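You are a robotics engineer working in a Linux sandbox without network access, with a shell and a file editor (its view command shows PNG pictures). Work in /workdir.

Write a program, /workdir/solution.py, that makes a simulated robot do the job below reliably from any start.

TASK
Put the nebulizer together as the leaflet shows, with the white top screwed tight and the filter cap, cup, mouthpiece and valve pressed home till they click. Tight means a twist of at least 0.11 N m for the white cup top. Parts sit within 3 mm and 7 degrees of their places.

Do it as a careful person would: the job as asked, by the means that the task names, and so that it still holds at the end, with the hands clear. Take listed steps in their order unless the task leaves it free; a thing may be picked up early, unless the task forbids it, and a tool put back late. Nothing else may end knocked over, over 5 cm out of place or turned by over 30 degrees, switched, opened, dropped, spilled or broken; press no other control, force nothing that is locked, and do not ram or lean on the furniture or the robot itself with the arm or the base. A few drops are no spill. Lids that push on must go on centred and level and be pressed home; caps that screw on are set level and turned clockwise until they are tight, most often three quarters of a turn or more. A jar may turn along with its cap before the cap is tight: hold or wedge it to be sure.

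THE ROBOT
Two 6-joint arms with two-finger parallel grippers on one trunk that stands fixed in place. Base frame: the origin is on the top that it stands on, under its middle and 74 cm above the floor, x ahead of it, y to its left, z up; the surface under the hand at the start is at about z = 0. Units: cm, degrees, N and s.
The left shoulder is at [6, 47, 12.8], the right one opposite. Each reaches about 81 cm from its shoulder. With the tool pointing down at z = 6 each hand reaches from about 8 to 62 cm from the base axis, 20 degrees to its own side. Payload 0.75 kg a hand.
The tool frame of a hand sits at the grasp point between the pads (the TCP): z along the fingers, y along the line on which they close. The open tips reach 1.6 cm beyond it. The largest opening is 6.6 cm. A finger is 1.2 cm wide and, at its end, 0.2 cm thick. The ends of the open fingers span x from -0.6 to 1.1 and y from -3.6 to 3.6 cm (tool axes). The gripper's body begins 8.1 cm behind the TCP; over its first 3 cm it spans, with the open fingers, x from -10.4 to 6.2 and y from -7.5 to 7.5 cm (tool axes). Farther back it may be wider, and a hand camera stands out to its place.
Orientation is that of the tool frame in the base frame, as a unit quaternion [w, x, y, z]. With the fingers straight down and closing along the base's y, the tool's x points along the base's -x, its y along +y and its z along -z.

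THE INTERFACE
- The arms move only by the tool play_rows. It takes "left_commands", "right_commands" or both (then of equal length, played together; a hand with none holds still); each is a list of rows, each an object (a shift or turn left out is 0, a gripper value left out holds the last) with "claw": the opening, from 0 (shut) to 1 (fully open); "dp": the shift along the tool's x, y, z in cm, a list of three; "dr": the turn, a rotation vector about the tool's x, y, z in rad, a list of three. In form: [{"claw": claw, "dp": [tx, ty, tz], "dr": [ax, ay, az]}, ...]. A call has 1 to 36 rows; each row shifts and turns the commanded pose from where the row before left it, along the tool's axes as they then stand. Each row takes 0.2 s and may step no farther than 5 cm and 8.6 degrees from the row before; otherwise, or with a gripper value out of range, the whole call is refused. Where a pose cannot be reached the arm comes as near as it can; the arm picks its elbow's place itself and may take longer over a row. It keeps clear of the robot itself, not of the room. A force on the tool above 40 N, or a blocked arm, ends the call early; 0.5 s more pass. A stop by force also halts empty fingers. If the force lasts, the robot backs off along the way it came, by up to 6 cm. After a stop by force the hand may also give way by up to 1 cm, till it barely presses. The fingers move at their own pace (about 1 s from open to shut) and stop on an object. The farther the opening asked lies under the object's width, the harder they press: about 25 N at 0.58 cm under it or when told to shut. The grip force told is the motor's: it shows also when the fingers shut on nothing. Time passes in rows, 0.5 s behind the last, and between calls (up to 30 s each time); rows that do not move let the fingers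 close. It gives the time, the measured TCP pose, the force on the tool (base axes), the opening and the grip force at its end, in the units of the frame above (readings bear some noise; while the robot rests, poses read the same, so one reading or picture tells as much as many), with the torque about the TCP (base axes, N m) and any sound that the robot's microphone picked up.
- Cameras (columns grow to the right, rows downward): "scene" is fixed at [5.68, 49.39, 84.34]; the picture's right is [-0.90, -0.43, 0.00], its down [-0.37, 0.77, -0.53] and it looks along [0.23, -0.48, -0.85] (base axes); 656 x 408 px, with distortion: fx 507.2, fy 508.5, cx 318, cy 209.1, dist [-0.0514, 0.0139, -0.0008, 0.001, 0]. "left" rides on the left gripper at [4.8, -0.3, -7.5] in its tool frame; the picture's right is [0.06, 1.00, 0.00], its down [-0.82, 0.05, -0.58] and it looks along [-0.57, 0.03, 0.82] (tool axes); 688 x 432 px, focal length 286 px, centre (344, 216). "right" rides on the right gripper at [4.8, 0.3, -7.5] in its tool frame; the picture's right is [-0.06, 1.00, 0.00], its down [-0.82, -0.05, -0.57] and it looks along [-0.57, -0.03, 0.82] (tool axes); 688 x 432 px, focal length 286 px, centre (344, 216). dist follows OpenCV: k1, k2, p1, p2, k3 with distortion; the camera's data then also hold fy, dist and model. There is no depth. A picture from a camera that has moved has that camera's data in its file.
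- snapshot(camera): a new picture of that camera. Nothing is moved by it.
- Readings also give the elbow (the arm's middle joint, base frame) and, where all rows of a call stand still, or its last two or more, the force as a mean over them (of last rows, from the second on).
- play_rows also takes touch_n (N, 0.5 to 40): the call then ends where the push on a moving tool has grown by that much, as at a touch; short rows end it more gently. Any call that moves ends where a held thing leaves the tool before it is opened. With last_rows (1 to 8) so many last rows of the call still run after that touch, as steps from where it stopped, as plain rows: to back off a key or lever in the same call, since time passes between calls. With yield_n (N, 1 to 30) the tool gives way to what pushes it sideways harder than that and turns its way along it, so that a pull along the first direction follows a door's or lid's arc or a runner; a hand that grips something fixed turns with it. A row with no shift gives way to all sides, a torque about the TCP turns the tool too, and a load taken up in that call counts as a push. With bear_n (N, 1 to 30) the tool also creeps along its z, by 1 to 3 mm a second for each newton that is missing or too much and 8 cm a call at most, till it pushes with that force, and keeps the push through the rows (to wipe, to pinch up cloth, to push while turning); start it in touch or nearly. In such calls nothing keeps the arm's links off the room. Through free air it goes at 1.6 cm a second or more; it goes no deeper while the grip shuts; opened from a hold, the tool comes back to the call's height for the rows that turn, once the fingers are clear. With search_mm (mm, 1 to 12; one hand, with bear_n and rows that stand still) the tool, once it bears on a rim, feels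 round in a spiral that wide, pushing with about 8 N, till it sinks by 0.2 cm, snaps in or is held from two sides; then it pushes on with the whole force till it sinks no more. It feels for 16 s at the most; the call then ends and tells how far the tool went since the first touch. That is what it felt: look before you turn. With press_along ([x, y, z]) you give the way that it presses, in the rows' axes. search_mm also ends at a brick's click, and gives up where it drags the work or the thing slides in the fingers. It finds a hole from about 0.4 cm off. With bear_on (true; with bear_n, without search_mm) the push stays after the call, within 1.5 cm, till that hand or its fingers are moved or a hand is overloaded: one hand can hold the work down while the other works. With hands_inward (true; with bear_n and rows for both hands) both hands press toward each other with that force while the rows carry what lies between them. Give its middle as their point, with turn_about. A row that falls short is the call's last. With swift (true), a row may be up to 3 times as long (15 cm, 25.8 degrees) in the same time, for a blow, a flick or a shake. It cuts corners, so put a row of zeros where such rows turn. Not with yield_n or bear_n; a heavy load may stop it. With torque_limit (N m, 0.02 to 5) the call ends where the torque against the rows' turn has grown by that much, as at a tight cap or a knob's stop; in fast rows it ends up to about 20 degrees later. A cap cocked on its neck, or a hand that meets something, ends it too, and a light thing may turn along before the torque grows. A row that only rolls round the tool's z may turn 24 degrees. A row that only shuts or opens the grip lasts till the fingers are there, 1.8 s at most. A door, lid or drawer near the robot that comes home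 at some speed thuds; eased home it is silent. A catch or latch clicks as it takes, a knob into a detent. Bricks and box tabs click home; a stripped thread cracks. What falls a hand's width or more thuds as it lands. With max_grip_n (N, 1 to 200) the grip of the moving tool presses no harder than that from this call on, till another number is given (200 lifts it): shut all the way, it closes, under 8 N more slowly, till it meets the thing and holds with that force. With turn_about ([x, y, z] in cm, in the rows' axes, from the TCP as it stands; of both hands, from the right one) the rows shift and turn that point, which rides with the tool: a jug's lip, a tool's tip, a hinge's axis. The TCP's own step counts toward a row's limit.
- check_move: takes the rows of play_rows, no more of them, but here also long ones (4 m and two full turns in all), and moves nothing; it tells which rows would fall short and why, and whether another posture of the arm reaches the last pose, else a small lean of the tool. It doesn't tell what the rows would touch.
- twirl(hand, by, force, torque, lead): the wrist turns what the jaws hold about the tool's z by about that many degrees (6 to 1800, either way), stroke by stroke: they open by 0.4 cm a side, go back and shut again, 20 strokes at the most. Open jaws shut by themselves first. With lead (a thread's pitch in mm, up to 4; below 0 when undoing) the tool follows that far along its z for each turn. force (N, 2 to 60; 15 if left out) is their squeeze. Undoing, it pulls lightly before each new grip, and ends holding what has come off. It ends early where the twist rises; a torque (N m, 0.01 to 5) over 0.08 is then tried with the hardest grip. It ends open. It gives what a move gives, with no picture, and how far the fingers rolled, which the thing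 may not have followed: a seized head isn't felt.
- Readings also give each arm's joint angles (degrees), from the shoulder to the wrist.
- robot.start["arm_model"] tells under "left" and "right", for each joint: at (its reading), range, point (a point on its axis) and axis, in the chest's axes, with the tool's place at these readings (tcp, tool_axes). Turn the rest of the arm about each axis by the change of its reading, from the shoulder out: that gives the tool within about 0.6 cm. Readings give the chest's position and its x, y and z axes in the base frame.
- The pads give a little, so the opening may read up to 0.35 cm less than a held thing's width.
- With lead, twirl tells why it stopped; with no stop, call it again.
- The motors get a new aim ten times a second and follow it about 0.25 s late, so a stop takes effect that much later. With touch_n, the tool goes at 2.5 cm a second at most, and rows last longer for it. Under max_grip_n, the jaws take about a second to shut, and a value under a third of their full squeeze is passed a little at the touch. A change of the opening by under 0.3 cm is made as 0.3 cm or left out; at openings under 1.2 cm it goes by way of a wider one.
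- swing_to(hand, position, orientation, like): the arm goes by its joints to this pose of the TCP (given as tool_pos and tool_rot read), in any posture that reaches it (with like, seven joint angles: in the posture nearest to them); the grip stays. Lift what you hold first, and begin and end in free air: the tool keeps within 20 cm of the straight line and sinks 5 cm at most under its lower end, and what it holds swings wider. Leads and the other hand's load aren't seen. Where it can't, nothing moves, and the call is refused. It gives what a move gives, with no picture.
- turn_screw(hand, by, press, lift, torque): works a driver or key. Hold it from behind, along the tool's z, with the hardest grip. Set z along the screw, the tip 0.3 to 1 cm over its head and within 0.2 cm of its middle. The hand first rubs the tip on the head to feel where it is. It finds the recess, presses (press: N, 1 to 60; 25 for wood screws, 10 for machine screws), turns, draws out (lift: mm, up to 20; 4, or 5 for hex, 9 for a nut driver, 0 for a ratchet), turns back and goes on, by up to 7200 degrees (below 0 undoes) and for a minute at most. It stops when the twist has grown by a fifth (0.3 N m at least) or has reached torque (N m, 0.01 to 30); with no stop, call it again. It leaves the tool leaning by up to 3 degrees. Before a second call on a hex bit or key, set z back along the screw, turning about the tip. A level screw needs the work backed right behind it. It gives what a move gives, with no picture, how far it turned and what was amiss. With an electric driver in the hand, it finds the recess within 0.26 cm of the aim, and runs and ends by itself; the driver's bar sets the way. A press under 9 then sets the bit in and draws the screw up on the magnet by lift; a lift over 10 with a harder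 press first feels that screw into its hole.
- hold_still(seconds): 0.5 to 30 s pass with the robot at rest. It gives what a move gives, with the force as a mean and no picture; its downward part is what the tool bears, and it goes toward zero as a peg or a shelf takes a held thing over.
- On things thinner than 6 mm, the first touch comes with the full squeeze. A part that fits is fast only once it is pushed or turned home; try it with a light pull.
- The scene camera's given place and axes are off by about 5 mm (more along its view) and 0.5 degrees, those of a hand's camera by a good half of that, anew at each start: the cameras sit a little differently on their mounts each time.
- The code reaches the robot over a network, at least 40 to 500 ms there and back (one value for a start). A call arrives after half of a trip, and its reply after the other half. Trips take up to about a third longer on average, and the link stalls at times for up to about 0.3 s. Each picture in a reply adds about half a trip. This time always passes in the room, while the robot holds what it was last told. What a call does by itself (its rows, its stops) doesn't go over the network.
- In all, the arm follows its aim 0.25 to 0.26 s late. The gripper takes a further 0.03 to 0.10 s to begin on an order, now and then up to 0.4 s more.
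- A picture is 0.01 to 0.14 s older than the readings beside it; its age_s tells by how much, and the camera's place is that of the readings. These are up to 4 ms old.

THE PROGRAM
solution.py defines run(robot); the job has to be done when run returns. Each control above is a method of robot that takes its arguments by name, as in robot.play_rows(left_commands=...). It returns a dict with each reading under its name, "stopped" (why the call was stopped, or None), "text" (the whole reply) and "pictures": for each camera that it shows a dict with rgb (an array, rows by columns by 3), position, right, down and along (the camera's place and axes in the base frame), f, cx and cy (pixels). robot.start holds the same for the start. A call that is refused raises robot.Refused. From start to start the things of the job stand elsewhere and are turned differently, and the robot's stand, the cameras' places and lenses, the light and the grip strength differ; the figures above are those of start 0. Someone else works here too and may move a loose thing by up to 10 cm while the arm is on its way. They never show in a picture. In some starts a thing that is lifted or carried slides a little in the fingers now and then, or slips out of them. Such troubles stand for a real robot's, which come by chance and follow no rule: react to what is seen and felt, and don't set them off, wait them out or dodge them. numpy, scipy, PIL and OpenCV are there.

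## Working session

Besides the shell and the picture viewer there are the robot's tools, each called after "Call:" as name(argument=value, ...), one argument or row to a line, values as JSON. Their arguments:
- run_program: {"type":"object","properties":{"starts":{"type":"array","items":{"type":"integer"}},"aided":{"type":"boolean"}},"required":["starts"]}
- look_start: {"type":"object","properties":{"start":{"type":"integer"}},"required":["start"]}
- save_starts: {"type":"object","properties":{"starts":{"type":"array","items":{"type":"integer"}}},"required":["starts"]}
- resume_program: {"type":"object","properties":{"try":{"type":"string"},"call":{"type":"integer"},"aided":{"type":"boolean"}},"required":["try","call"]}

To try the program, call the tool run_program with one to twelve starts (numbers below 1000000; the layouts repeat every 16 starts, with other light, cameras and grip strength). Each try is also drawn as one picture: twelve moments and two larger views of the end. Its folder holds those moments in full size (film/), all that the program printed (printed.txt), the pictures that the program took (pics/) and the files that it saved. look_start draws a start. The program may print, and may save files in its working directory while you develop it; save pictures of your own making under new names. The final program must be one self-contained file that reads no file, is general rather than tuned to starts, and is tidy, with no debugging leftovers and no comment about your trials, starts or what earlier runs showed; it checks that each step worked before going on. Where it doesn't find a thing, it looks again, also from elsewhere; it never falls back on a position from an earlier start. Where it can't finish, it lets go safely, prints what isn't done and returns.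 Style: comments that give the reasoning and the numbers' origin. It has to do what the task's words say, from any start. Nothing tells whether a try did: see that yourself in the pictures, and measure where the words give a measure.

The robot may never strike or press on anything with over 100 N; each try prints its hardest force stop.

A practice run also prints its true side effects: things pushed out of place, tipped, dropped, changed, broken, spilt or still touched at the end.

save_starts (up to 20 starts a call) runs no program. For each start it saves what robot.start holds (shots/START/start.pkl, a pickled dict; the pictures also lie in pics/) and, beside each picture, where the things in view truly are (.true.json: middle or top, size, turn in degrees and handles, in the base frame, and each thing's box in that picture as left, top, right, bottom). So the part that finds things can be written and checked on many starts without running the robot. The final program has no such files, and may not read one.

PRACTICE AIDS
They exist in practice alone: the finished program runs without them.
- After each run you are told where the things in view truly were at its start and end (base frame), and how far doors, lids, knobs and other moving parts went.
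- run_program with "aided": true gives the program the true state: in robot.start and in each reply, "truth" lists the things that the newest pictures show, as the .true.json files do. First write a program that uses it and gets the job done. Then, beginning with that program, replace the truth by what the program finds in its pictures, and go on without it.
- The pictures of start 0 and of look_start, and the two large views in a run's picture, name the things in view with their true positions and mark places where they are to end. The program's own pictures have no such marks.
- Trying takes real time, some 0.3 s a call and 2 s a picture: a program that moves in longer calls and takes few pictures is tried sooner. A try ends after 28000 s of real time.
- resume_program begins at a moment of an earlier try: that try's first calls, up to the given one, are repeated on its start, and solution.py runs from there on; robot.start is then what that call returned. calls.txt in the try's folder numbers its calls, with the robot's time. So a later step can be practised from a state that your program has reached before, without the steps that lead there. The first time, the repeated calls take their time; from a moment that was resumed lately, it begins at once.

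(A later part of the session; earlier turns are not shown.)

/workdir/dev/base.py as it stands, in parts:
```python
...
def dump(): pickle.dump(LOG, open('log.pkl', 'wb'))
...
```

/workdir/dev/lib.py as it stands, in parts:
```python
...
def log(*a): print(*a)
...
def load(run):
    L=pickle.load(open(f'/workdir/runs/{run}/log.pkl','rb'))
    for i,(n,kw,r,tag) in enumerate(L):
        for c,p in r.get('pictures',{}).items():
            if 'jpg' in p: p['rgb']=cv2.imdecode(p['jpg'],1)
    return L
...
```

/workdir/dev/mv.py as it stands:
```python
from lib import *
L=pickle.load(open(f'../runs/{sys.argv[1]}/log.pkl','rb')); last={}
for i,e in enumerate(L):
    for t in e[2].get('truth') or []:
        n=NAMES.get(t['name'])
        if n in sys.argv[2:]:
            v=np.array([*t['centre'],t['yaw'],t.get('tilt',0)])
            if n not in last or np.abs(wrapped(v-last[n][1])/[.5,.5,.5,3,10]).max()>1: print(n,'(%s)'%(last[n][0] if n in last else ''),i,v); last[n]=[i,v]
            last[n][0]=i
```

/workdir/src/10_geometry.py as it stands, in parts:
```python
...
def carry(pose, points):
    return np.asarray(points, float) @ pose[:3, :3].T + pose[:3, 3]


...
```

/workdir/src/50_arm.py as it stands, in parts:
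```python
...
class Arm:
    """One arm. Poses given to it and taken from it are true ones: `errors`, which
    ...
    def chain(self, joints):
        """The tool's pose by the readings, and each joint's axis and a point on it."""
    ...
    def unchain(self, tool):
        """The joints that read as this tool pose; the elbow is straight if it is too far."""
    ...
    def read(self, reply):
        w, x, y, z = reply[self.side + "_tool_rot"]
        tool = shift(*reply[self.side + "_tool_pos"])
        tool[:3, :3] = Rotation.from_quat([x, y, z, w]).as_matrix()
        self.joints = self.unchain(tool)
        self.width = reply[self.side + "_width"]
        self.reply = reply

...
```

```bash
cd /workdir/dev && grep -E "   turn|screw|shut|EST top" ../runs/023_start40/log.txt | tail -78 | sed 's/  */ /g' | cut -c1-150; python3 mv.py 023_start40 compressor | tail -20
```

```text
[418] turn 42 0.034 0.000 [-0.01 -0.02 -0.35 0.23 0.15 0.09] 4.76 7.6
[419] turn 30 0.076 0.021 [-0.02 0.03 -0.37 0.06 0.16 0.15] 4.76 7.0
[420] turn 18 0.028 -0.007 [-0.02 0.02 -0.37 -0.02 0.14 0.32] 4.76 7.0
[421] turn 6 0.043 0.004 [ 0.01 0.04 -0.39 0.19 0.22 0.39] 4.76 7.3
[422] turn -6 0.077 0.035 [ 0.02 0.03 -0.39 0.18 0.07 0.04] 4.76 7.8
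[423] turn -18 0.041 -0.001 [ 0.01 0.04 -0.39 0.09 -0.05 0.3 ] 4.76 7.3
[424] turn -30 0.085 0.042 [-0.05 0.19 -0.39 0.5 0.12 0.37] 4.76 7.4
[425] turn -42 0.072 0.014 [-0.04 0.2 -0.39 0.25 0.23 0.45] 4.76 6.9
[426] turn -54 0.048 0.000 [-0.05 0.22 -0.39 0.11 0.08 0.58] 4.76 6.9
[429] EST top [35.52 2.3 12.99] yaw 36.3 tilt 0.3 TRUE [35.8, 2.4, 14.7] yaw -155.0 tilt 0 z [13.0, 16.4]
[434] turn 42 0.100 0.040 [-0.04 -0.05 -0.15 0.04 0.04 0.13] 4.9 8.2
[435] turn 30 0.065 0.000 [-0.03 -0.05 -0.15 0.13 0.26 0.2 ] 4.9 9.0
[436] turn 18 0.112 0.044 [-0.03 -0.02 -0.17 0.25 0.05 0.27] 4.9 8.7
[437] turn 6 0.034 -0.031 [-0.04 0.01 -0.18 0.29 0.3 0.23] 4.9 9.2
[438] turn -6 0.049 -0.008 [-0.02 0.01 -0.19 0.33 0.27 0.34] 4.9 8.4
[439] turn -18 0.089 0.025 [-0.19 0.18 -0.09 0.7 0.54 0.49] 4.9 8.6
[440] turn -30 0.082 0.014 [-0.22 0.06 -0.16 0.6 0.5 0.08] 4.9 8.6
[441] turn -42 0.043 -0.022 [-0.23 0.05 -0.16 0.46 0.2 0.17] 4.9 9.0
[442] turn -54 0.069 0.002 [-0.21 -0.04 -0.18 0.52 0.32 -0.05] 4.9 8.5
[445] EST top [35.28 2.27 12.91] yaw 35.6 tilt 0.2 TRUE [35.5, 2.3, 14.6] yaw 96.0 tilt 0 z [12.9, 16.3]
[450] turn 42 0.027 -0.040 [-0.01 -0. -0.36 0.06 0.15 0.5 ] 4.85 8.6
[451] turn 30 0.031 -0.036 [ 0.01 0. -0.37 0.16 0.24 0.11] 4.85 8.7
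[452] turn 18 0.048 -0.019 [ 0. 0.01 -0.38 0.31 0.16 0.55] 4.84 8.4
[453] turn 6 0.077 0.010 [ 0. 0. -0.38 0.43 0. 0.48] 4.84 9.0
[454] turn -6 0.052 -0.015 [ 0.02 0.02 -0.4 0.16 0.11 0.11] 4.84 8.8
[455] turn -18 0.044 -0.023 [-0.02 0.04 -0.41 0.12 0.24 0.2 ] 4.84 8.2
[456] turn -30 0.033 -0.034 [-0.05 0.09 -0.4 0.26 0.08 0.45] 4.84 8.7
[457] turn -42 0.063 -0.003 [-0.02 0.08 -0.41 0.25 0.12 0.2 ] 4.84 8.4
[458] turn -54 0.002 -0.064 [-0.02 0.08 -0.42 0.38 0.19 0.39] 4.82 8.5
[461] EST top [35.24 2.31 12.82] yaw 35.3 tilt 0.2 TRUE [35.5, 2.4, 14.5] yaw -10.0 tilt 0 z [12.8, 16.2]
[466] turn 42 0.096 0.029 [ 0. -0.09 -0.42 0.2 0.01 0.26] 4.82 8.1
[467] turn 30 0.084 0.017 [-0. -0.08 -0.43 0. -0.08 0.1 ] 4.82 8.9
[468] turn 18 0.054 -0.013 [ 0.01 -0.06 -0.43 -0.06 0.02 0.16] 4.82 8.3
[469] turn 6 0.077 0.011 [-0.03 -0.02 -0.44 0.1 0.01 0.2 ] 4.82 8.4
[470] turn -6 0.050 -0.016 [-0.09 0.06 -0.42 0.35 0.4 0.09] 4.82 8.5
[471] turn -18 0.042 -0.024 [-0.1 0.07 -0.41 0.42 0.03 0.04] 4.82 8.2
[472] turn -30 0.081 0.014 [-0.1 0.08 -0.41 0.19 0.28 -0.06] 4.82 8.3
[473] turn -42 0.049 -0.018 [-0.11 0.07 -0.42 0.43 0.12 0.35] 4.82 8.4
[474] turn -54 0.090 0.023 [-0.11 0.08 -0.43 0.15 0.13 0.13] 4.82 8.5
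[477] EST top [35.13 2.39 12.73] yaw 34.8 tilt 0.2 TRUE [35.4, 2.5, 14.4] yaw -121.0 tilt 0 z [12.7, 16.1]
[482] turn 42 0.075 0.008 [-0.13 0.03 -0.56 0.08 -0.08 0.31] 4.9 8.7
[483] turn 30 0.048 -0.018 [-0.11 0.03 -0.58 0.04 0.04 0.03] 4.9 8.7
[484] turn 18 0.057 -0.010 [-0.1 0.05 -0.58 0.13 -0.13 0.47] 4.9 9.0
[485] turn 6 0.036 -0.031 [-0.07 0.04 -0.61 0.01 0.07 0.24] 4.9 8.8
[486] turn -6 0.092 0.025 [-0.06 0.05 -0.6 0.07 -0.08 0.4 ] 4.9 8.7
[487] turn -18 0.044 -0.023 [-0.03 0.06 -0.61 -0.13 0.03 0.24] 4.9 8.8
[488] turn -30 0.024 -0.043 [-0.01 0.08 -0.64 0.14 0.06 0.32] 4.9 8.7
[489] turn -42 0.075 0.008 [ 0. 0.08 -0.65 -0.12 0.07 0.48] 4.9 9.5
[490] turn -54 0.044 -0.023 [ 0.02 0.08 -0.66 -0.04 -0.16 0.29] 4.9 8.5
[493] EST top [35.14 2.36 12.64] yaw 34.9 tilt 0.2 TRUE [35.4, 2.4, 14.4] yaw 132.0 tilt 0 z [12.7, 16.1]
[498] turn 42 0.026 -0.041 [-0.11 0.04 -1. 0.08 -0.09 0.41] 4.76 6.8
[499] turn 30 0.033 -0.033 [-0.08 0.04 -1.01 -0.11 -0.17 0.02] 4.76 6.5
[500] turn 18 0.039 -0.028 [-0.06 0.07 -1.03 -0.17 -0.05 0.09] 4.78 6.7
[501] turn 6 0.056 -0.011 [-0.05 0.04 -1.05 -0.08 -0.15 0.23] 4.76 7.0
[502] turn -6 0.028 -0.039 [-0.02 0.04 -1.05 -0.11 0.01 0.13] 4.76 6.7
[503] turn -18 0.048 -0.018 [-0.01 0.05 -1.06 -0.12 0. -0.09] 4.76 6.6
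[504] turn -30 0.066 -0.001 [ 0.02 0.05 -1.08 0.22 0.14 0.3 ] 4.76 6.0
[505] turn -42 0.070 0.003 [ 0.03 0.06 -1.09 -0.12 -0.12 0.15] 4.76 6.4
[506] turn -54 0.044 -0.023 [ 0.04 0.06 -1.1 -0.13 -0.25 0.03] 4.76 6.3
[509] EST top [35.13 2.29 12.54] yaw 35.1 tilt 0.2 TRUE [35.4, 2.4, 14.3] yaw 24.0 tilt 0 z [12.6, 16.0]
[514] turn 42 0.081 0.015 [ 0.01 -0.08 -0.56 0.5 0.44 0.32] 4.91 9.6
[515] turn 30 0.062 -0.005 [ 0.01 -0.06 -0.59 0.34 0.32 0.26] 4.9 8.7
[516] turn 18 0.057 -0.010 [ 0.02 -0.07 -0.6 0.55 0.32 0.22] 4.9 8.7
[517] turn 6 0.047 -0.019 [ 0.04 -0.06 -0.58 0.38 0.27 0.03] 4.9 9.5
[518] turn -6 0.055 -0.012 [ 0.04 -0.06 -0.59 0.42 0.25 0.29] 4.9 8.9
[519] turn -18 0.139 0.072 [-0.11 0.13 -0.58 0.81 0.35 0.49] 4.9 9.4
[520] turn -20.5 0.105 0.039 [-0.02 0.13 -0.53 0.66 0.5 0.5 ] 4.9 8.7
[521] turn -32.5 0.163 0.096 [ 0.09 0.31 -0.34 0.56 0.36 0.85] 4.9 9.4
[522] turn -35.0 0.190 0.123 [ 0.13 0.21 -0.37 0.51 0.13 0.85] 4.9 8.9
[523] turn -37.5 0.192 0.125 [ 0.14 0.09 -0.38 0.44 0.07 0.84] 4.9 9.4
[524] turn -40.0 0.219 0.152 [ 0.1 0.07 -0.38 0.29 -0.06 0.99] 4.9 9.3
[525] turn -42.5 0.048 -0.019 [-0.07 0.06 -0.14 0.16 0.41 0.23] 4.93 9.6
[526] turn -54.5 0.244 0.177 [-0.14 -0.05 -0.15 0.07 0.47 0.67] 4.92 10.1
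[529] EST top [35.06 2.45 12.46] yaw 34.8 tilt 0.2 TRUE [35.3, 2.5, 14.2] yaw -78.0 tilt 0 z [12.5, 15.9]
[534] turn 42 0.418 0.351 [-0. -0.01 -0.36 0.15 0.04 1.46] 4.82 11.2
[537] EST top [35.12 2.53 12.46] yaw 17.6 tilt 0.5 TRUE [35.3, 2.5, 14.2] yaw -84.0 tilt 0 z [12.5, 15.9]
[554] shut 2.71 22.9
[701] shut 2.75 22.5
compressor () 0 [  39.6    2.4    4.6 -173.     0. ]
compressor (438) 439 [  39.     2.9    4.6 -175.     0. ]
compressor (520) 521 [ 38.7   2.6   4.7 179.    1. ]
compressor (523) 524 [ 38.8   2.1   4.7 174.    1. ]
compressor (533) 534 [ 38.8   1.8   4.6 168.    0. ]
```

```bash
cd /workdir/dev && ls -t *.py | head -30; cat p3.py | head -40; grep -E "^\[(41[0-9]|42[6-9]|43[0-4]|49[0-8])\]" ../runs/023_start40/log.txt | sed 's/  */ /g' | cut -c1-150
```

```text
sc.py
mv.py
cm.py
e7.py
fin.py
y1.py
r2.py
r1.py
x4.py
x3.py
x2.py
x1.py
s4.py
s3.py
e6.py
d5.py
g6.py
g5.py
p3.py
g4.py
e5.py
g3.py
g1.py
g2.py
q2.py
lib.py
pushes.py
names.py
rec.py
l1.py
"""plan feasibility over all layouts (true poses, typical errors)"""
from lib import *
import time
rng=np.random.default_rng(int(sys.argv[1]) if len(sys.argv)>1 else 0); moved=len(sys.argv)>2
class R: start=pickle.load(open('../shots/5/start.pkl','rb'))
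job0=Job(R)
for st in range(16):
    T=truth_of(st); job=copy.deepcopy(job0); W=job.world
    for a in job.arms: a.errors=rng.normal(size=27)*Arm.ERRORS*np.r_[[.5]*3,[1]*3,[.3]*21]
    for n,k in (('compressor','compressor'),('left tray','trayL'),('right tray','trayR')): W.put(n,Body(FURNITURE[n],shift(0,0,-T[k][2,3])@T[k]),[.1]*6)
    if 'leaflet' in T:
        W.put('leaflet',Body(FURNITURE['leaflet'],shift(0,0,-T['leaflet'][2,3])@T['leaflet']@shift(0,-9.6,0)),[.1]*6)
    for n,p in PARTS.items(): W.put(n,Body(p.shape,T[n]),[.1]*6)
    out=[]
    for n,p in PARTS.items():
        if moved and n!='mouthpiece':
            while 1:
                a=rng.uniform(0,6.3); d=rng.uniform(3,10); P=shift(d*np.cos(a),d*np.sin(a),0)@T[n]
                if W.clearance(Body(p.shape,P).hull(),[n])>0.5: W.things[n].pose=P; break
        seat=job.seat(n,p.proud)
        c,arm,g,pl=best_grasp(W,n,W.things[n].pose,[seat]); tag=''
        if arm is None and n=='mouthpiece':
            half=[seat@turn('z',y) for y in range(45,360,45)]; half=[h for h in half if best_grasp(W,n,h,[seat])[0]<3]
            c,arm,g,pl=best_grasp(W,n,W.things[n].pose,half); tag='*'
        out.append(f'{n[:3]}{tag}:'+(f'{arm.side[0]}{round(180-tilt_of(g))}({c:.1f})' if arm else 'NONE'))
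        if n=='top':
            try: a,y,pt=best_reach(W,job.seat('top',.8)[:3,3],WIDEST,[-54,0,54],'top'); out.append(f'scr:{a.side[0]}{pt}')
            except OutOfReach: out.append('scr:NONE')
        del W.things[n]; W.things['compressor'].shape=W.things['compressor'].shape.joined(p.shape,p.seat)
    print(st,' '.join(out),flush=True)
[411] look left compr=0.90 left =1.00 right=1.00 top=0.97 mouth=0.72 valve=1.00
[413] look left compr=0.90 left =1.00 right=1.00 top=0.96 mouth=0.68 valve=1.00
[415] look left compr=0.93 left =1.00 right=0.94 top=0.80 mouth=0.77
[416] miss [-0.01 0.08 -0.32 0.43 0.46 -0.2 ]
[418] turn 42 0.034 0.000 [-0.01 -0.02 -0.35 0.23 0.15 0.09] 4.76 7.6
[419] turn 30 0.076 0.021 [-0.02 0.03 -0.37 0.06 0.16 0.15] 4.76 7.0
[426] turn -54 0.048 0.000 [-0.05 0.22 -0.39 0.11 0.08 0.58] 4.76 6.9
[429] look left compr=0.88 right=0.98 top=0.75 mouth=0.78 valve=1.00
[429] EST top [35.52 2.3 12.99] yaw 36.3 tilt 0.3 TRUE [35.8, 2.4, 14.7] yaw -155.0 tilt 0 z [13.0, 16.4]
[431] look left compr=0.93 left =1.00 right=1.00 top=0.85 mouth=0.83
[432] miss [-0.01 -0.01 0.35 -0.12 -0.01 0.29]
[434] turn 42 0.100 0.040 [-0.04 -0.05 -0.15 0.04 0.04 0.13] 4.9 8.2
[490] turn -54 0.044 -0.023 [ 0.02 0.08 -0.66 -0.04 -0.16 0.29] 4.9 8.5
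[493] look left compr=0.88 right=0.97 top=0.78 mouth=0.76 valve=1.00
[493] EST top [35.14 2.36 12.64] yaw 34.9 tilt 0.2 TRUE [35.4, 2.4, 14.4] yaw 132.0 tilt 0 z [12.7, 16.1]
[495] look left compr=0.92 left =1.00 right=1.00 top=0.85 mouth=0.78
[496] miss [-0.03 0.04 -0.97 0.65 0.32 0.02]
[498] turn 42 0.026 -0.041 [-0.11 0.04 -1. 0.08 -0.09 0.41] 4.76 6.8
```

```bash
cd /workdir/dev && cat cm.py; 
```

```text
from lib import *
L=pickle.load(open(f'../runs/{sys.argv[1]}/log.pkl','rb')); side=sys.argv[2]; lo,hi=map(int,sys.argv[3:5])
class R: start=L[0][2]
a=Arm(R,side); C=a.chain(a.joints)[0]
for i,(n,kw,r,_) in enumerate(L[:hi+1]):
    if n=='play_rows' and side+'_commands' in kw:
        for x in kw[side+'_commands']:
            S=np.eye(4); S[:3,3]=x.get('dp',[0,0,0]); S[:3,:3]=Rotation.from_rotvec(x.get('dr',[0,0,0])).as_matrix(); C=C@S
        a.read(r); T,axes,pts=a.chain(a.joints)
        if r['stopped']: C=T.copy()
        F=np.array(r[side+'_force']); tau=np.cross(axes,T[:3,3]-pts)@F/100+axes@np.array(r[side+'_torque'])
        if i>=lo: print(i,'elbow %.1f'%(a.joints[2]-a.crank),'cmd-meas',a.unchain(C)-a.joints,'xyz',C[:3,3]-T[:3,3],'-tau/k',-np.degrees(tau/a.STIFFNESS))
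```

```bash
cd /workdir/dev && python3 cm.py 023_start40 left 408 536 | cut -c1-170 | sed 's/  */ /g' | awk 'NR<32 || NR>62'
```

```text
409 elbow 24.3 cmd-meas [ 0.37 -1.57 0.34 -0.13 -0.04 -0.06] xyz [-0.39 0.06 1.28] -tau/k [0.39 0.38 1.15 1.24 5.48 0.32]
410 elbow 24.4 cmd-meas [ 0.29 -1.52 0.27 -0.1 -0.27 -0.01] xyz [-0.28 0.01 1.27] -tau/k [ 0.19 -0.03 0.32 0.47 2.06 0.29]
412 elbow 26.1 cmd-meas [ 0.28 -0.15 1.16 -0.32 -0.2 0.09] xyz [-0.25 0.1 -0.46] -tau/k [-0.51 0.43 0.43 -0.43 0.75 0.18]
414 elbow 34.6 cmd-meas [ 0.37 -2.41 0.58 -0.43 -0.01 0.66] xyz [-0.32 0.12 1.96] -tau/k [-1.48 0.44 1.47 -1.47 6.27 0.27]
416 elbow 35.9 cmd-meas [ 0.41 -2.52 0.88 -0.3 -0.45 0.73] xyz [-0.35 0.03 1.9 ] -tau/k [-0.99 0.27 1.23 -0.33 5.48 0.17]
417 elbow 36.5 cmd-meas [ 0.38 -2.13 0.28 -0.29 0.15 0.1 ] xyz [-0.34 0.05 1.85] -tau/k [ 0.01 0. -0.05 0.13 -0.04 -0.19]
418 elbow 37.5 cmd-meas [ 0.08 -2.51 1.56 -0.11 -0.85 -0.05] xyz [-0.19 0.24 1.52] -tau/k [-0.06 0.48 1.34 0.65 5.22 -0.2 ]
419 elbow 39.2 cmd-meas [ 0.14 -2.2 1. -0.21 -0.45 -0.08] xyz [-0.19 0.18 1.53] -tau/k [-1.25 0.49 1.47 -0.92 5.66 -0.45]
420 elbow 40.0 cmd-meas [ 0.13 -2.15 0.9 -0.22 -0.34 -0.27] xyz [-0.19 0.19 1.53] -tau/k [-1.56 0.52 1.42 -1.91 5.26 -0.16]
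421 elbow 40.0 cmd-meas [ 0.15 -2.37 1.27 -0.16 -0.71 -0.32] xyz [-0.22 0.17 1.54] -tau/k [-0.71 0.46 1.49 -0.78 5.81 -0.25]
422 elbow 40.1 cmd-meas [ 0.11 -2.32 1.2 -0.06 -0.6 -0.01] xyz [-0.22 0.19 1.53] -tau/k [-0.93 -0.05 0.25 -1.52 1.46 -0.45]
423 elbow 40.1 cmd-meas [ 0.08 -1.76 0.71 0.02 -0.15 -0.3 ] xyz [-0.21 0.16 1.26] -tau/k [-1.14 -0.02 0.61 -1.94 3.09 -0.23]
424 elbow 39.3 cmd-meas [ 0.07 -0.54 0.24 0.13 -0.31 -0.39] xyz [-0.08 -0.07 0.38] -tau/k [-0.11 -0.17 -1.31 0.36 -5.92 -0.49]
425 elbow 38.5 cmd-meas [ 0.17 -0.37 -0.03 -0.11 -0.06 -0.38] xyz [-0.09 -0.08 0.36] -tau/k [-1.22 -0.18 -1.07 -1.31 -4.72 -0.42]
426 elbow 37.6 cmd-meas [ 0.15 -0.09 -0.53 -0.06 0.37 -0.49] xyz [-0.08 -0.1 0.36] -tau/k [-1.6 -0.34 -1.32 -1.67 -5.55 -0.28]
427 elbow 37.5 cmd-meas [ 0.24 -1.45 0.61 -0.35 -0.24 0.34] xyz [-0.18 0.08 1.02] -tau/k [ 0.18 0.49 1.07 -0.87 3.63 0.23]
428 elbow 37.4 cmd-meas [ 0.2 -1.5 0.7 -0.12 -0.28 0.14] xyz [-0.22 0.07 1.02] -tau/k [-0.25 -0.07 0.07 -0.57 0.48 0.16]
430 elbow 35.3 cmd-meas [ 0.64 -0.25 0.63 -0.5 -0.19 0.48] xyz [-0.42 -0.13 -0.08] -tau/k [ 0.09 -0.59 -1.37 -1.15 -5.13 0.16]
432 elbow 36.7 cmd-meas [ 0.51 -1.24 1.96 -0.5 -1.2 0.22] xyz [-0.38 0.04 0.14] -tau/k [-0.17 0.35 0.6 -0.13 1.73 0.23]
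433 elbow 37.8 cmd-meas [ 0.42 -1.13 0.83 -0.4 -0.13 0.06] xyz [-0.35 0.08 0.62] -tau/k [-0.2 0.01 -0.19 0.02 -0.97 -0.02]
434 elbow 38.9 cmd-meas [ 0.24 -2.07 0.55 -0.16 0.09 -0.18] xyz [-0.31 0.16 1.64] -tau/k [-0.36 0.49 1.48 -0.15 5.85 -0.57]
435 elbow 39.6 cmd-meas [ 0.3 -2.29 0.94 -0.29 -0.28 -0.17] xyz [-0.32 0.16 1.63] -tau/k [-0.28 -0.06 0.49 0.06 2.73 -0.38]
436 elbow 40.4 cmd-meas [ 0.22 -2.22 0.8 -0.03 -0.21 -0.32] xyz [-0.32 0.14 1.64] -tau/k [-0.38 0.34 1.45 -1.17 6.01 -0.63]
437 elbow 40.6 cmd-meas [ 0.3 -2.31 0.47 -0.23 -0.17 -0.2 ] xyz [-0.28 0.06 1.9 ] -tau/k [ 0.18 -0.43 0.01 0.53 1.31 -0.2 ]
438 elbow 40.6 cmd-meas [ 0.29 -2.33 0.31 -0.16 0.01 -0.32] xyz [-0.3 0.06 2.01] -tau/k [-0.09 -0.88 -0.64 0.38 -0.13 -0.3 ]
439 elbow 40.4 cmd-meas [ 0.24 -2.12 0.14 -0.15 -0.49 -0.54] xyz [-0.14 -0.11 1.9 ] -tau/k [ 0.21 -1.11 -1.07 0.49 -1.93 -0.51]
440 elbow 39.6 cmd-meas [ 0.14 -0.67 0.3 -0.18 -0.41 -0.24] xyz [-0.05 -0.05 0.46] -tau/k [-1.48 -0.16 -1.36 -1.32 -6.26 -0.48]
441 elbow 39.0 cmd-meas [ 0.07 -0.38 -0.2 -0.01 0.1 -0.37] xyz [-0.04 -0.05 0.46] -tau/k [-0.34 -0.2 -1.22 0.31 -5.43 -0.25]
442 elbow 36.9 cmd-meas [ 0.06 -0.79 0.53 -0.07 -0.34 -0.2 ] xyz [-0.07 0.05 0.46] -tau/k [-0.73 -0.19 -1.24 0.09 -5.66 -0.41]
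443 elbow 37.0 cmd-meas [ 0.38 -1.2 0.84 -0.27 -0.34 0.19] xyz [-0.33 0.01 0.67] -tau/k [-0.04 0.41 0.81 -0.37 2.72 0.05]
444 elbow 37.0 cmd-meas [ 0.39 -1.22 0.85 -0.27 -0.33 0.2 ] xyz [-0.34 0.01 0.68] -tau/k [-0.04 -0.02 0.12 0.17 0.74 0.15]
482 elbow 42.0 cmd-meas [ 0. -1.84 1.29 -0.14 -0.83 -0.49] xyz [-0.08 0.2 1.02] -tau/k [-0.27 0.12 0.17 -0.07 0.44 -0.44]
483 elbow 42.9 cmd-meas [ 0.08 -1.87 1.34 -0.28 -0.86 -0.14] xyz [-0.1 0.2 1.02] -tau/k [-0.43 0.77 1.42 0.9 4.17 -0.3 ]
484 elbow 43.7 cmd-meas [ 0.01 -1.82 1.25 -0.04 -0.82 -0.66] xyz [-0.11 0.18 1.02] -tau/k [ 0.2 0.28 0.5 0.07 1.63 -0.32]
485 elbow 44.0 cmd-meas [ 0.12 -1.59 1.21 -0.3 -0.83 -0.33] xyz [-0.11 0.14 0.83] -tau/k [-0.69 0.95 1.37 -0.39 3.35 -0.23]
486 elbow 44.0 cmd-meas [ 0.07 -0.59 0.64 -0.11 -0.62 -0.55] xyz [-0.03 0.01 0.21] -tau/k [ 0.48 -0.14 -0.45 0.6 -1.88 -0.53]
487 elbow 43.8 cmd-meas [ 0.18 -0.17 0.47 -0.34 -0.14 -0.29] xyz [-0.11 0.07 -0.1 ] -tau/k [-0.07 0.12 -0.9 0.54 -4.56 -0.26]
488 elbow 42.8 cmd-meas [ 0.15 -0.39 0.82 -0.2 -0.51 -0.41] xyz [-0.12 0.06 -0.08] -tau/k [-0.11 0.13 -0.29 -0.35 -2.04 -0.13]
489 elbow 42.2 cmd-meas [ 0.22 -0.21 0.48 -0.34 -0.14 -0.5 ] xyz [-0.14 0.05 -0.07] -tau/k [-0.13 0.15 -0.92 0.54 -4.8 -0.44]
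490 elbow 40.9 cmd-meas [ 0.15 -0.19 0.45 -0.12 -0.07 -0.38] xyz [-0.15 0.06 -0.07] -tau/k [-0.05 0.11 -0.84 0.54 -4.34 -0.25]
491 elbow 41.2 cmd-meas [ 0.28 -1.14 0.95 -0.51 -0.34 0.13] xyz [-0.21 0.15 0.54] -tau/k [ 0.88 0.83 1.33 -0.06 3.65 0. ]
492 elbow 41.1 cmd-meas [ 0.21 -1.28 1.03 -0.39 -0.4 0.07] xyz [-0.2 0.17 0.63] -tau/k [ 0.18 0.44 0.86 -0.19 2.62 -0.02]
494 elbow 37.1 cmd-meas [ 0.35 -0.72 1.17 -0.64 -0.51 0.24] xyz [-0.2 0.12 0.07] -tau/k [ 0.77 -0.25 -0.91 0.21 -3.87 0.07]
496 elbow 39.9 cmd-meas [ 0.14 -2.74 0.84 -0.31 -0.22 -0.03] xyz [-0.18 0.24 2.1 ] -tau/k [-0.26 0.31 1.39 0.43 5.85 -0.05]
497 elbow 40.0 cmd-meas [ 0.15 -2.67 0.73 -0.57 -0.21 -0.04] xyz [-0.09 0.26 2.1 ] -tau/k [ 0.01 -0.01 0.75 0.74 3.71 -0.04]
498 elbow 42.7 cmd-meas [ 0.03 -1.99 1.43 -0.2 -0.91 -0.66] xyz [-0.09 0.22 1.08] -tau/k [-0.04 0.83 1.35 1.33 3.65 -0.17]
499 elbow 44.0 cmd-meas [ 0.08 -1.8 1.09 -0.26 -0.52 -0.23] xyz [-0.12 0.22 1.09] -tau/k [-0.07 0.91 1.42 0.32 3.68 -0.19]
500 elbow 44.8 cmd-meas [ 0.15 -1.62 0.99 -0.39 -0.49 -0.23] xyz [-0.13 0.18 0.97] -tau/k [-0.83 0.82 1.45 -0.36 4.07 -0.24]
501 elbow 44.9 cmd-meas [ 0.08 -0.5 0.51 -0.23 -0.3 -0.45] xyz [-0.04 0.08 0.19] -tau/k [ 0.18 0.38 0.44 0.25 0.68 -0.32]
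502 elbow 44.8 cmd-meas [ 0.16 -0.37 0.66 -0.39 -0.22 -0.26] xyz [-0.1 0.13 -0.01] -tau/k [ 0.01 0.01 -0.7 0.61 -3.22 -0.17]
503 elbow 44.4 cmd-meas [ 0.18 -0.38 0.69 -0.41 -0.24 -0.04] xyz [-0.12 0.12 -0.02] -tau/k [ 0.38 0.14 -0.95 0.92 -4.82 -0.28]
504 elbow 43.1 cmd-meas [ 0.16 -0.76 1.34 -0.29 -0.86 -0.49] xyz [-0.15 0.13 -0.01] -tau/k [-0.31 0.09 -0.99 0.47 -4.9 -0.4 ]
505 elbow 42.9 cmd-meas [ 0.17 -0.35 0.61 -0.28 -0.12 -0.31] xyz [-0.15 0.11 -0. ] -tau/k [ 0.4 0.06 -0.77 0.73 -3.8 -0.4 ]
506 elbow 41.7 cmd-meas [ 0.14 -0.32 0.55 -0.19 -0.02 -0.21] xyz [-0.17 0.12 -0. ] -tau/k [ 0.29 -0.15 -0.43 1.32 -1.67 -0.27]
507 elbow 41.7 cmd-meas [ 0.24 -1.43 1.37 -0.46 -0.66 -0.02] xyz [-0.2 0.19 0.59] -tau/k [-0.26 0.07 0.31 -0.17 1.2 -0.06]
508 elbow 41.8 cmd-meas [ 0.27 -1.37 1.26 -0.35 -0.51 0.03] xyz [-0.27 0.16 0.59] -tau/k [ 0.02 -0.13 -0.19 0.59 -0.54 0.29]
510 elbow 38.1 cmd-meas [ 0.25 -0.18 0.2 -0.6 0.14 0.3 ] xyz [-0.08 0.08 0.08] -tau/k [ 0.47 -0.31 -1.08 -0.46 -4.44 0.13]
512 elbow 38.3 cmd-meas [-0.08 -0.6 1.68 -0.34 -0.74 0.09] xyz [-0. 0.36 -0.31] -tau/k [-0.22 0.34 0.18 0.34 -0.45 0.12]
513 elbow 39.1 cmd-meas [ 0.14 -0.7 0.93 -0.58 -0.16 0.13] xyz [-0.08 0.26 0.18] -tau/k [ 0.46 0.22 -0.41 0.79 -2.7 -0.19]
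514 elbow 39.6 cmd-meas [ 0.06 -2.8 1.88 -0.36 -1. -0.41] xyz [-0.14 0.35 1.61] -tau/k [-0.03 0.43 1.18 0.4 4.33 -0.47]
515 elbow 41.2 cmd-meas [ 0.06 -2.53 1.36 -0.34 -0.55 -0.37] xyz [-0.15 0.33 1.62] -tau/k [-0.41 0.62 1.43 0.65 4.81 -0.38]
516 elbow 41.6 cmd-meas [ 0.02 -2.72 1.68 -0.22 -0.85 -0.37] xyz [-0.16 0.34 1.63] -tau/k [-0.46 0.47 1.26 -0.29 4.52 -0.33]
517 elbow 42.2 cmd-meas [ 0.06 -2.56 1.45 -0.28 -0.61 -0.15] xyz [-0.18 0.33 1.59] -tau/k [-0.34 0.48 1.33 0.09 4.73 -0.29]
518 elbow 42.2 cmd-meas [ 0.04 -2.57 1.46 -0.21 -0.63 -0.44] xyz [-0.18 0.33 1.6 ] -tau/k [-0.13 -0.29 -0.07 0.55 0.79 -0.33]
519 elbow 42.3 cmd-meas [-0.03 -2.25 0.5 -0.05 -0.31 -0.72] xyz [-0.04 0.15 1.82] -tau/k [ 0.71 -0.19 0.24 1.54 1.6 -0.82]
520 elbow 41.9 cmd-meas [ 0.12 -2.36 0.57 -0.26 -0.97 -0.6 ] xyz [ 0.01 -0.05 1.91] -tau/k [-0.31 -1.43 -1.95 0.76 -5.1 -0.62]
521 elbow 41.5 cmd-meas [ 0.29 -1.75 0.25 -0.18 -0.37 -0.78] xyz [-0.19 -0.09 1.49] -tau/k [ 0.34 -1.64 -2.25 2.06 -5.69 -0.94]
522 elbow 41.1 cmd-meas [ 0.4 -1.35 0.43 -0.02 -0.74 -0.85] xyz [-0.27 -0.26 1.03] -tau/k [ 0.65 -1.27 -2.08 2.35 -6.19 -1.1 ]
523 elbow 40.5 cmd-meas [ 0.34 -1.74 0.78 -0. -0.76 -0.91] xyz [-0.29 -0.12 1.21] -tau/k [ 0.25 -1.41 -2.19 2.21 -6.13 -1.12]
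524 elbow 40.7 cmd-meas [ 0.28 -2.07 0.62 0.03 -0.38 -1.11] xyz [-0.31 -0.02 1.6 ] -tau/k [ 1.47 -1. -1.06 2.77 -2.18 -1.26]
525 elbow 40.1 cmd-meas [ 0.12 -1.99 0.77 -0.48 -0.53 -0.37] xyz [-0.04 0.16 1.43] -tau/k [-0.81 -1.53 -2.17 -0.2 -5.7 -0.26]
526 elbow 38.6 cmd-meas [ 0. -0.56 0.95 -0.55 -0.52 -0.93] xyz [0.07 0.23 0.01] -tau/k [-0.85 -0.55 -1.42 -0.15 -5.25 -1.41]
527 elbow 38.4 cmd-meas [ 0.14 -1.29 1.11 -0.4 -0.5 0.02] xyz [-0.13 0.19 0.6 ] -tau/k [ 0.02 -0.62 -1.03 1.35 -3.06 -0.15]
528 elbow 38.4 cmd-meas [ 0.14 -1.29 1.11 -0.4 -0.5 0.02] xyz [-0.13 0.19 0.6 ] -tau/k [-1.05 -0.52 -0.99 -0.68 -3.27 -0.1 ]
530 elbow 38.3 cmd-meas [ 0.31 -0.4 0.58 -0.77 0.06 0.25] xyz [-0.14 0.17 0.08] -tau/k [ 1.21 -0.13 -0.67 1.13 -3.06 0.3 ]
532 elbow 39.1 cmd-meas [ 0.03 -0.8 1.56 -0.69 -0.52 0.42] xyz [-0.01 0.41 -0.07] -tau/k [0.65 0.51 0.49 1.1 0.55 0.12]
533 elbow 39.9 cmd-meas [ 0.02 -0.84 0.75 -0.56 0.11 -0.09] xyz [-0.02 0.36 0.39] -tau/k [-0.91 0.05 -0.3 -1.54 -1.63 0.01]
534 elbow 40.9 cmd-meas [ 0.04 -2.2 0.89 -0.27 -0.09 -1.69] xyz [-0.14 0.33 1.56] -tau/k [ 0.04 0.29 0.93 0.44 3.76 -2.42]
535 elbow 40.8 cmd-meas [ 0.19 -1.25 1.13 -0.59 -0.49 0.07] xyz [-0.11 0.22 0.57] -tau/k [-0.08 -0.32 -0.25 -0.49 -0.44 -0.47]
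536 elbow 40.8 cmd-meas [ 0.19 -1.25 1.13 -0.59 -0.49 0.07] xyz [-0.11 0.22 0.57] -tau/k [ 0.22 -0.13 -0.35 0.35 -1.39 -0.01]
```

```bash
cd /workdir/dev && cat > f1.py <<'EOF'
"""dead band per joint against the gravity lever"""
from lib import *
rows=[]
for d in sorted(glob.glob('../runs/022*')+glob.glob('../runs/023*')+glob.glob('../runs/017*')):
    if not os.path.exists(d+'/log.pkl'): continue
    L=pickle.load(open(d+'/log.pkl','rb'))
    class R: start=L[0][2]
    for side in ('left','right'):
        a=Arm(R,side); C=a.chain(a.joints)[0]; D=[]; ep=0; qm=a.joints
        for i,(n,kw,r,_) in enumerate(L):
            if n=='play_rows' and side+'_commands' in kw:
                Q=[a.unchain(C)]
                for x in kw[side+'_commands']:
                    S=np.eye(4); S[:3,3]=x.get('dp',[0,0,0]); S[:3,:3]=Rotation.from_rotvec(x.get('dr',[0,0,0])).as_matrix(); C=C@S
                    Q.append(a.unchain(C))
                a.read(r); T,axes,pts=a.chain(a.joints)
                if r['stopped']: break
                Q=np.array(Q); 
                if len(Q)<5 or kw[side+'_commands'][-1]: continue
                # last monotone run per joint
                run=np.zeros(6)
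                for j in range(6):
                    dq=np.diff(Q[:-1,j])[::-1]; s=np.sign(dq[0]); k=np.argmax(np.r_[np.sign(dq)!=s,True]); run[j]=dq[:k].sum()
                lev=-np.cross(axes,carry(T,(0,0,-12))-pts)[:,2]
                D.append(np.r_[Q[-1]-a.joints,run,lev,Q[-2]-Q[-3],a.joints,T[2,3]])
        rows.append((d[8:],side,np.array(D)))
pickle.dump(rows,open('/tmp/f1.pkl','wb'))
EOF
python3 f1.py; cat > f2.py <<'EOF'
import pickle,numpy as np
np.set_printoptions(precision=2,suppress=True,linewidth=200)
rows=pickle.load(open('/tmp/f1.pkl','rb'))
for name,side,D in rows:
    if len(D)<25: continue
    out=''
    for j,th,mid in ((1,3,40),(2,2,30)):
        m=(np.abs(D[:,6+j])>th)&(np.abs(D[:,18+j])<2.5); s=np.sign(D[m,6+j]); lev=D[m,12+j]-mid
        if m.sum()<10: continue
        A=np.c_[np.ones(m.sum()),lev/10,s,s*lev/10]; x=np.linalg.lstsq(A,D[m,j],rcond=None)[0]
        out+=f' j{j} n{m.sum():3d} lev {D[m,12+j].min():.0f}..{D[m,12+j].max():.0f} {x} rms {np.std(A@x-D[m,j]):.2f}'
    print(name,side[0],out)
EOF
python3 f2.py
```

```text
017_start33 l  j1 n 30 lev 20..61 [-0.43 -0.27  0.99  0.09] rms 0.28 j2 n 63 lev 24..34 [0.23 0.5  0.47 0.09] rms 0.40
017_start33 r  j1 n 12 lev 20..58 [-0.17 -0.54  1.08 -0.09] rms 0.11 j2 n 12 lev 26..34 [-0.12  0.34  0.35  0.09] rms 0.19
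017_start35 l  j1 n 20 lev 20..54 [ 0.13 -0.17  0.96  0.14] rms 0.25 j2 n 22 lev 24..31 [-0.76 -0.64  0.48  0.36] rms 0.27
017_start35 r  j1 n 27 lev 20..54 [-0.22 -0.18  0.98  0.02] rms 0.41 j2 n 39 lev 25..31 [ 0.26  1.03  0.25 -0.31] rms 0.40
017_start36 l  j1 n 28 lev 19..52 [-0.1  -0.3   0.85  0.01] rms 0.29 j2 n 34 lev 24..32 [ 0.18  0.36  0.35 -0.08] rms 0.31
017_start36 r  j1 n 23 lev 20..51 [-0.37 -0.3   1.04  0.22] rms 0.20 j2 n 27 lev 25..31 [-0.3  -0.29  0.42  0.2 ] rms 0.42
017_start37 l  j1 n 15 lev 20..53 [ 0.05 -0.1   1.12  0.07] rms 0.21 j2 n 23 lev 25..31 [-0.6  -0.53  0.43 -0.07] rms 0.32
017_start37 r  j1 n 24 lev 20..51 [-0.36 -0.33  1.03  0.09] rms 0.41 j2 n 31 lev 25..32 [-0.2  -0.08  0.56  0.19] rms 0.33
017_start41 l  j1 n 38 lev 20..59 [-0.66 -0.47  0.98  0.04] rms 0.37 j2 n 48 lev 24..32 [ 0.88  1.28  0.08 -0.59] rms 0.58
017_start41 r  j1 n 21 lev 20..57 [-0.09 -0.32  1.13  0.04] rms 0.23 j2 n 21 lev 25..34 [0.02 0.14 0.38 0.42] rms 0.31
017_start46 l  j1 n 25 lev 20..59 [-0.29 -0.35  0.88  0.02] rms 0.31 j2 n 41 lev 25..34 [-0.23  0.19  0.49  0.3 ] rms 0.40
017_start46 r  j1 n 21 lev 20..57 [-0.06 -0.27  0.93  0.01] rms 0.25 j2 n 21 lev 22..34 [-0.17  0.03  0.37  0.07] rms 0.31
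022_start102 l  j1 n 15 lev 29..57 [-0.78 -0.19  0.95  0.06] rms 0.22 j2 n 20 lev 25..33 [-0.08 -0.34  0.5   0.35] rms 0.16
022_start102 r  j1 n 24 lev 20..49 [-0.62 -0.43  0.99  0.08] rms 0.26 j2 n 34 lev 24..32 [ 0.23  0.68  0.31 -0.24] rms 0.43
022_start108 l  j1 n 34 lev 20..54 [ 0.13 -0.09  0.98  0.11] rms 0.30 j2 n 75 lev 25..32 [-0.52 -0.36  0.45  0.4 ] rms 0.36
022_start108 r  j1 n 27 lev 20..54 [-0.38 -0.37  0.9   0.05] rms 0.29 j2 n 33 lev 24..33 [-0.09  0.14  0.41  0.25] rms 0.38
022_start116 l  j1 n 21 lev 25..52 [-0.2  -0.37  0.94  0.2 ] rms 0.19 j2 n 31 lev 24..32 [-0.26  0.01  0.42  0.1 ] rms 0.32
022_start116 r  j1 n 24 lev 20..52 [-0.41 -0.44  0.94 -0.08] rms 0.29 j2 n 31 lev 24..32 [ 0.31  0.36  0.15 -0.19] rms 0.47
022_start118 l  j1 n 17 lev 30..57 [-0.09 -0.38  0.81 -0.12] rms 0.31 j2 n 21 lev 25..33 [-0.22  0.33  0.38 -0.23] rms 0.25
022_start118 r  j1 n 22 lev 20..49 [-0.35 -0.38  1.    0.  ] rms 0.23 j2 n 33 lev 24..32 [-0.08  0.35  0.29 -0.18] rms 0.26
022_start143 l  j1 n 15 lev 32..59 [-0.2  -0.27  0.95 -0.15] rms 0.28 j2 n 19 lev 25..34 [-0.15 -0.16  0.45  0.08] rms 0.27
022_start143 r  j1 n 19 lev 20..50 [-0.63 -0.65  0.89  0.03] rms 0.19 j2 n 31 lev 24..32 [ 0.09  0.59  0.26 -0.02] rms 0.29
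022_start148 l  j1 n 26 lev 20..52 [-0.04 -0.29  0.87  0.16] rms 0.19 j2 n 35 lev 24..32 [-0.39 -0.23  0.4  -0.  ] rms 0.32
022_start148 r  j1 n 22 lev 20..52 [-0.36 -0.45  0.99  0.09] rms 0.34 j2 n 27 lev 24..31 [-0.08  0.38  0.51  0.28] rms 0.29
022_start149 l  j1 n 16 lev 27..52 [ 0.3   0.01  0.8  -0.2 ] rms 0.25 j2 n 24 lev 25..31 [-0.    0.38  0.54  0.27] rms 0.21
022_start149 r  j1 n 23 lev 19..51 [-0.38 -0.27  1.02  0.18] rms 0.25 j2 n 28 lev 24..32 [-0.19 -0.17  0.54  0.23] rms 0.23
022_start161 l  j1 n 28 lev 19..60 [-0.05 -0.1   0.86  0.03] rms 0.37 j2 n 48 lev 24..34 [-0.41 -0.6   0.47  0.03] rms 0.33
022_start161 r  j1 n 20 lev 20..58 [-0.16 -0.35  0.91 -0.02] rms 0.30 j2 n 20 lev 23..34 [-0.32 -0.18  0.42 -0.04] rms 0.41
022_start167 l  j1 n 25 lev 20..51 [-0.19 -0.15  0.88  0.08] rms 0.19 j2 n 29 lev 24..30 [-0.11 -0.28  0.41 -0.01] rms 0.27
022_start167 r  j1 n 29 lev 20..51 [-0.56 -0.42  0.93  0.08] rms 0.30 j2 n 27 lev 25..32 [0.19 0.04 0.44 0.12] rms 0.37
022_start169 l  j1 n 41 lev 20..59 [-0.22 -0.28  1.05  0.19] rms 0.21 j2 n 49 lev 24..32 [-0.36 -0.33  0.5  -0.07] rms 0.48
022_start169 r  j1 n 15 lev 20..56 [-0.02 -0.15  0.94  0.14] rms 0.21 j2 n 21 lev 25..34 [-0.3  -0.26  0.5   0.12] rms 0.36
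022_start179 l  j1 n 18 lev 29..54 [-0.17 -0.33  1.03  0.14] rms 0.15 j2 n 23 lev 24..31 [-0.18 -0.34  0.48  0.33] rms 0.22
022_start179 r  j1 n 27 lev 19..54 [-0.26 -0.35  0.91  0.05] rms 0.34 j2 n 40 lev 25..32 [ 0.05  0.18  0.23 -0.19] rms 0.45
022_start26 l  j1 n 28 lev 20..52 [-0.04 -0.2   0.91  0.01] rms 0.32 j2 n 33 lev 24..31 [-0.32 -0.21  0.26 -0.3 ] rms 0.31
022_start26 r  j1 n 24 lev 20..56 [-0.49 -0.41  0.93  0.06] rms 0.53 j2 n 32 lev 24..33 [0.61 1.12 0.34 0.52] rms 0.84
023_start19 l  j1 n 20 lev 20..49 [-0.3  -0.26  1.    0.05] rms 0.17 j2 n 32 lev 24..31 [0.04 0.19 0.38 0.06] rms 0.34
023_start20 l  j1 n 63 lev 20..53 [-0.11 -0.23  0.88  0.15] rms 0.25 j2 n 68 lev 19..32 [ 0.01  0.18  0.3  -0.15] rms 0.28
023_start20 r  j1 n 26 lev 20..52 [-0.36 -0.29  0.99  0.04] rms 0.32 j2 n 32 lev 24..31 [ 0.04  0.3   0.34 -0.02] rms 0.31
023_start22 l  j1 n 36 lev 29..57 [ 0.02 -0.17  1.   -0.04] rms 0.23 j2 n 42 lev 23..33 [-0.55 -0.13  0.32 -0.35] rms 0.33
023_start22 r  j1 n 31 lev 20..49 [-0.61 -0.35  0.98  0.07] rms 0.16 j2 n 44 lev 24..32 [-0.2  -0.01  0.4  -0.04] rms 0.25
023_start24 l  j1 n 21 lev 27..54 [-0.35 -0.39  1.07  0.15] rms 0.21 j2 n 19 lev 19..31 [ 0.09  0.19  0.02 -0.61] rms 0.25
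023_start24 r  j1 n 21 lev 21..54 [-0.41 -0.23  1.09 -0.  ] rms 0.33 j2 n 26 lev 25..33 [0.13 0.16 0.38 0.08] rms 0.43
023_start38 l  j1 n 53 lev 20..57 [ 0.16 -0.12  1.02  0.2 ] rms 0.24 j2 n 55 lev 24..33 [-0.7  -0.56  0.53  0.22] rms 0.31
023_start39 l  j1 n 32 lev 20..51 [-0.38 -0.34  1.03  0.2 ] rms 0.13 j2 n 42 lev 24..32 [-0.36 -0.55  0.5   0.31] rms 0.28
023_start39 r  j1 n 33 lev 20..51 [-0.27 -0.3   0.9   0.06] rms 0.20 j2 n 34 lev 25..32 [-0.24 -0.14  0.48 -0.06] rms 0.16
023_start40 l  j1 n 65 lev 20..56 [-0.67 -0.14  0.72 -0.01] rms 0.52 j2 n 47 lev 25..32 [0.37 0.78 0.39 0.42] rms 0.59
023_start40 r  j1 n 24 lev 29..45 [-0.13 -0.14  0.96 -0.04] rms 0.23 j2 n 23 lev 20..32 [ 0.03  0.36  0.4  -0.08] rms 0.21
023_start42 l  j1 n 35 lev 20..52 [-0.19 -0.3   0.96  0.12] rms 0.25 j2 n 36 lev 24..32 [-0.09 -0.23  0.32  0.1 ] rms 0.36
023_start42 r  j1 n 30 lev 20..55 [-0.13 -0.3   0.84  0.04] rms 0.37 j2 n 38 lev 24..33 [ 0.08  0.48  0.21 -0.43] rms 0.39
```

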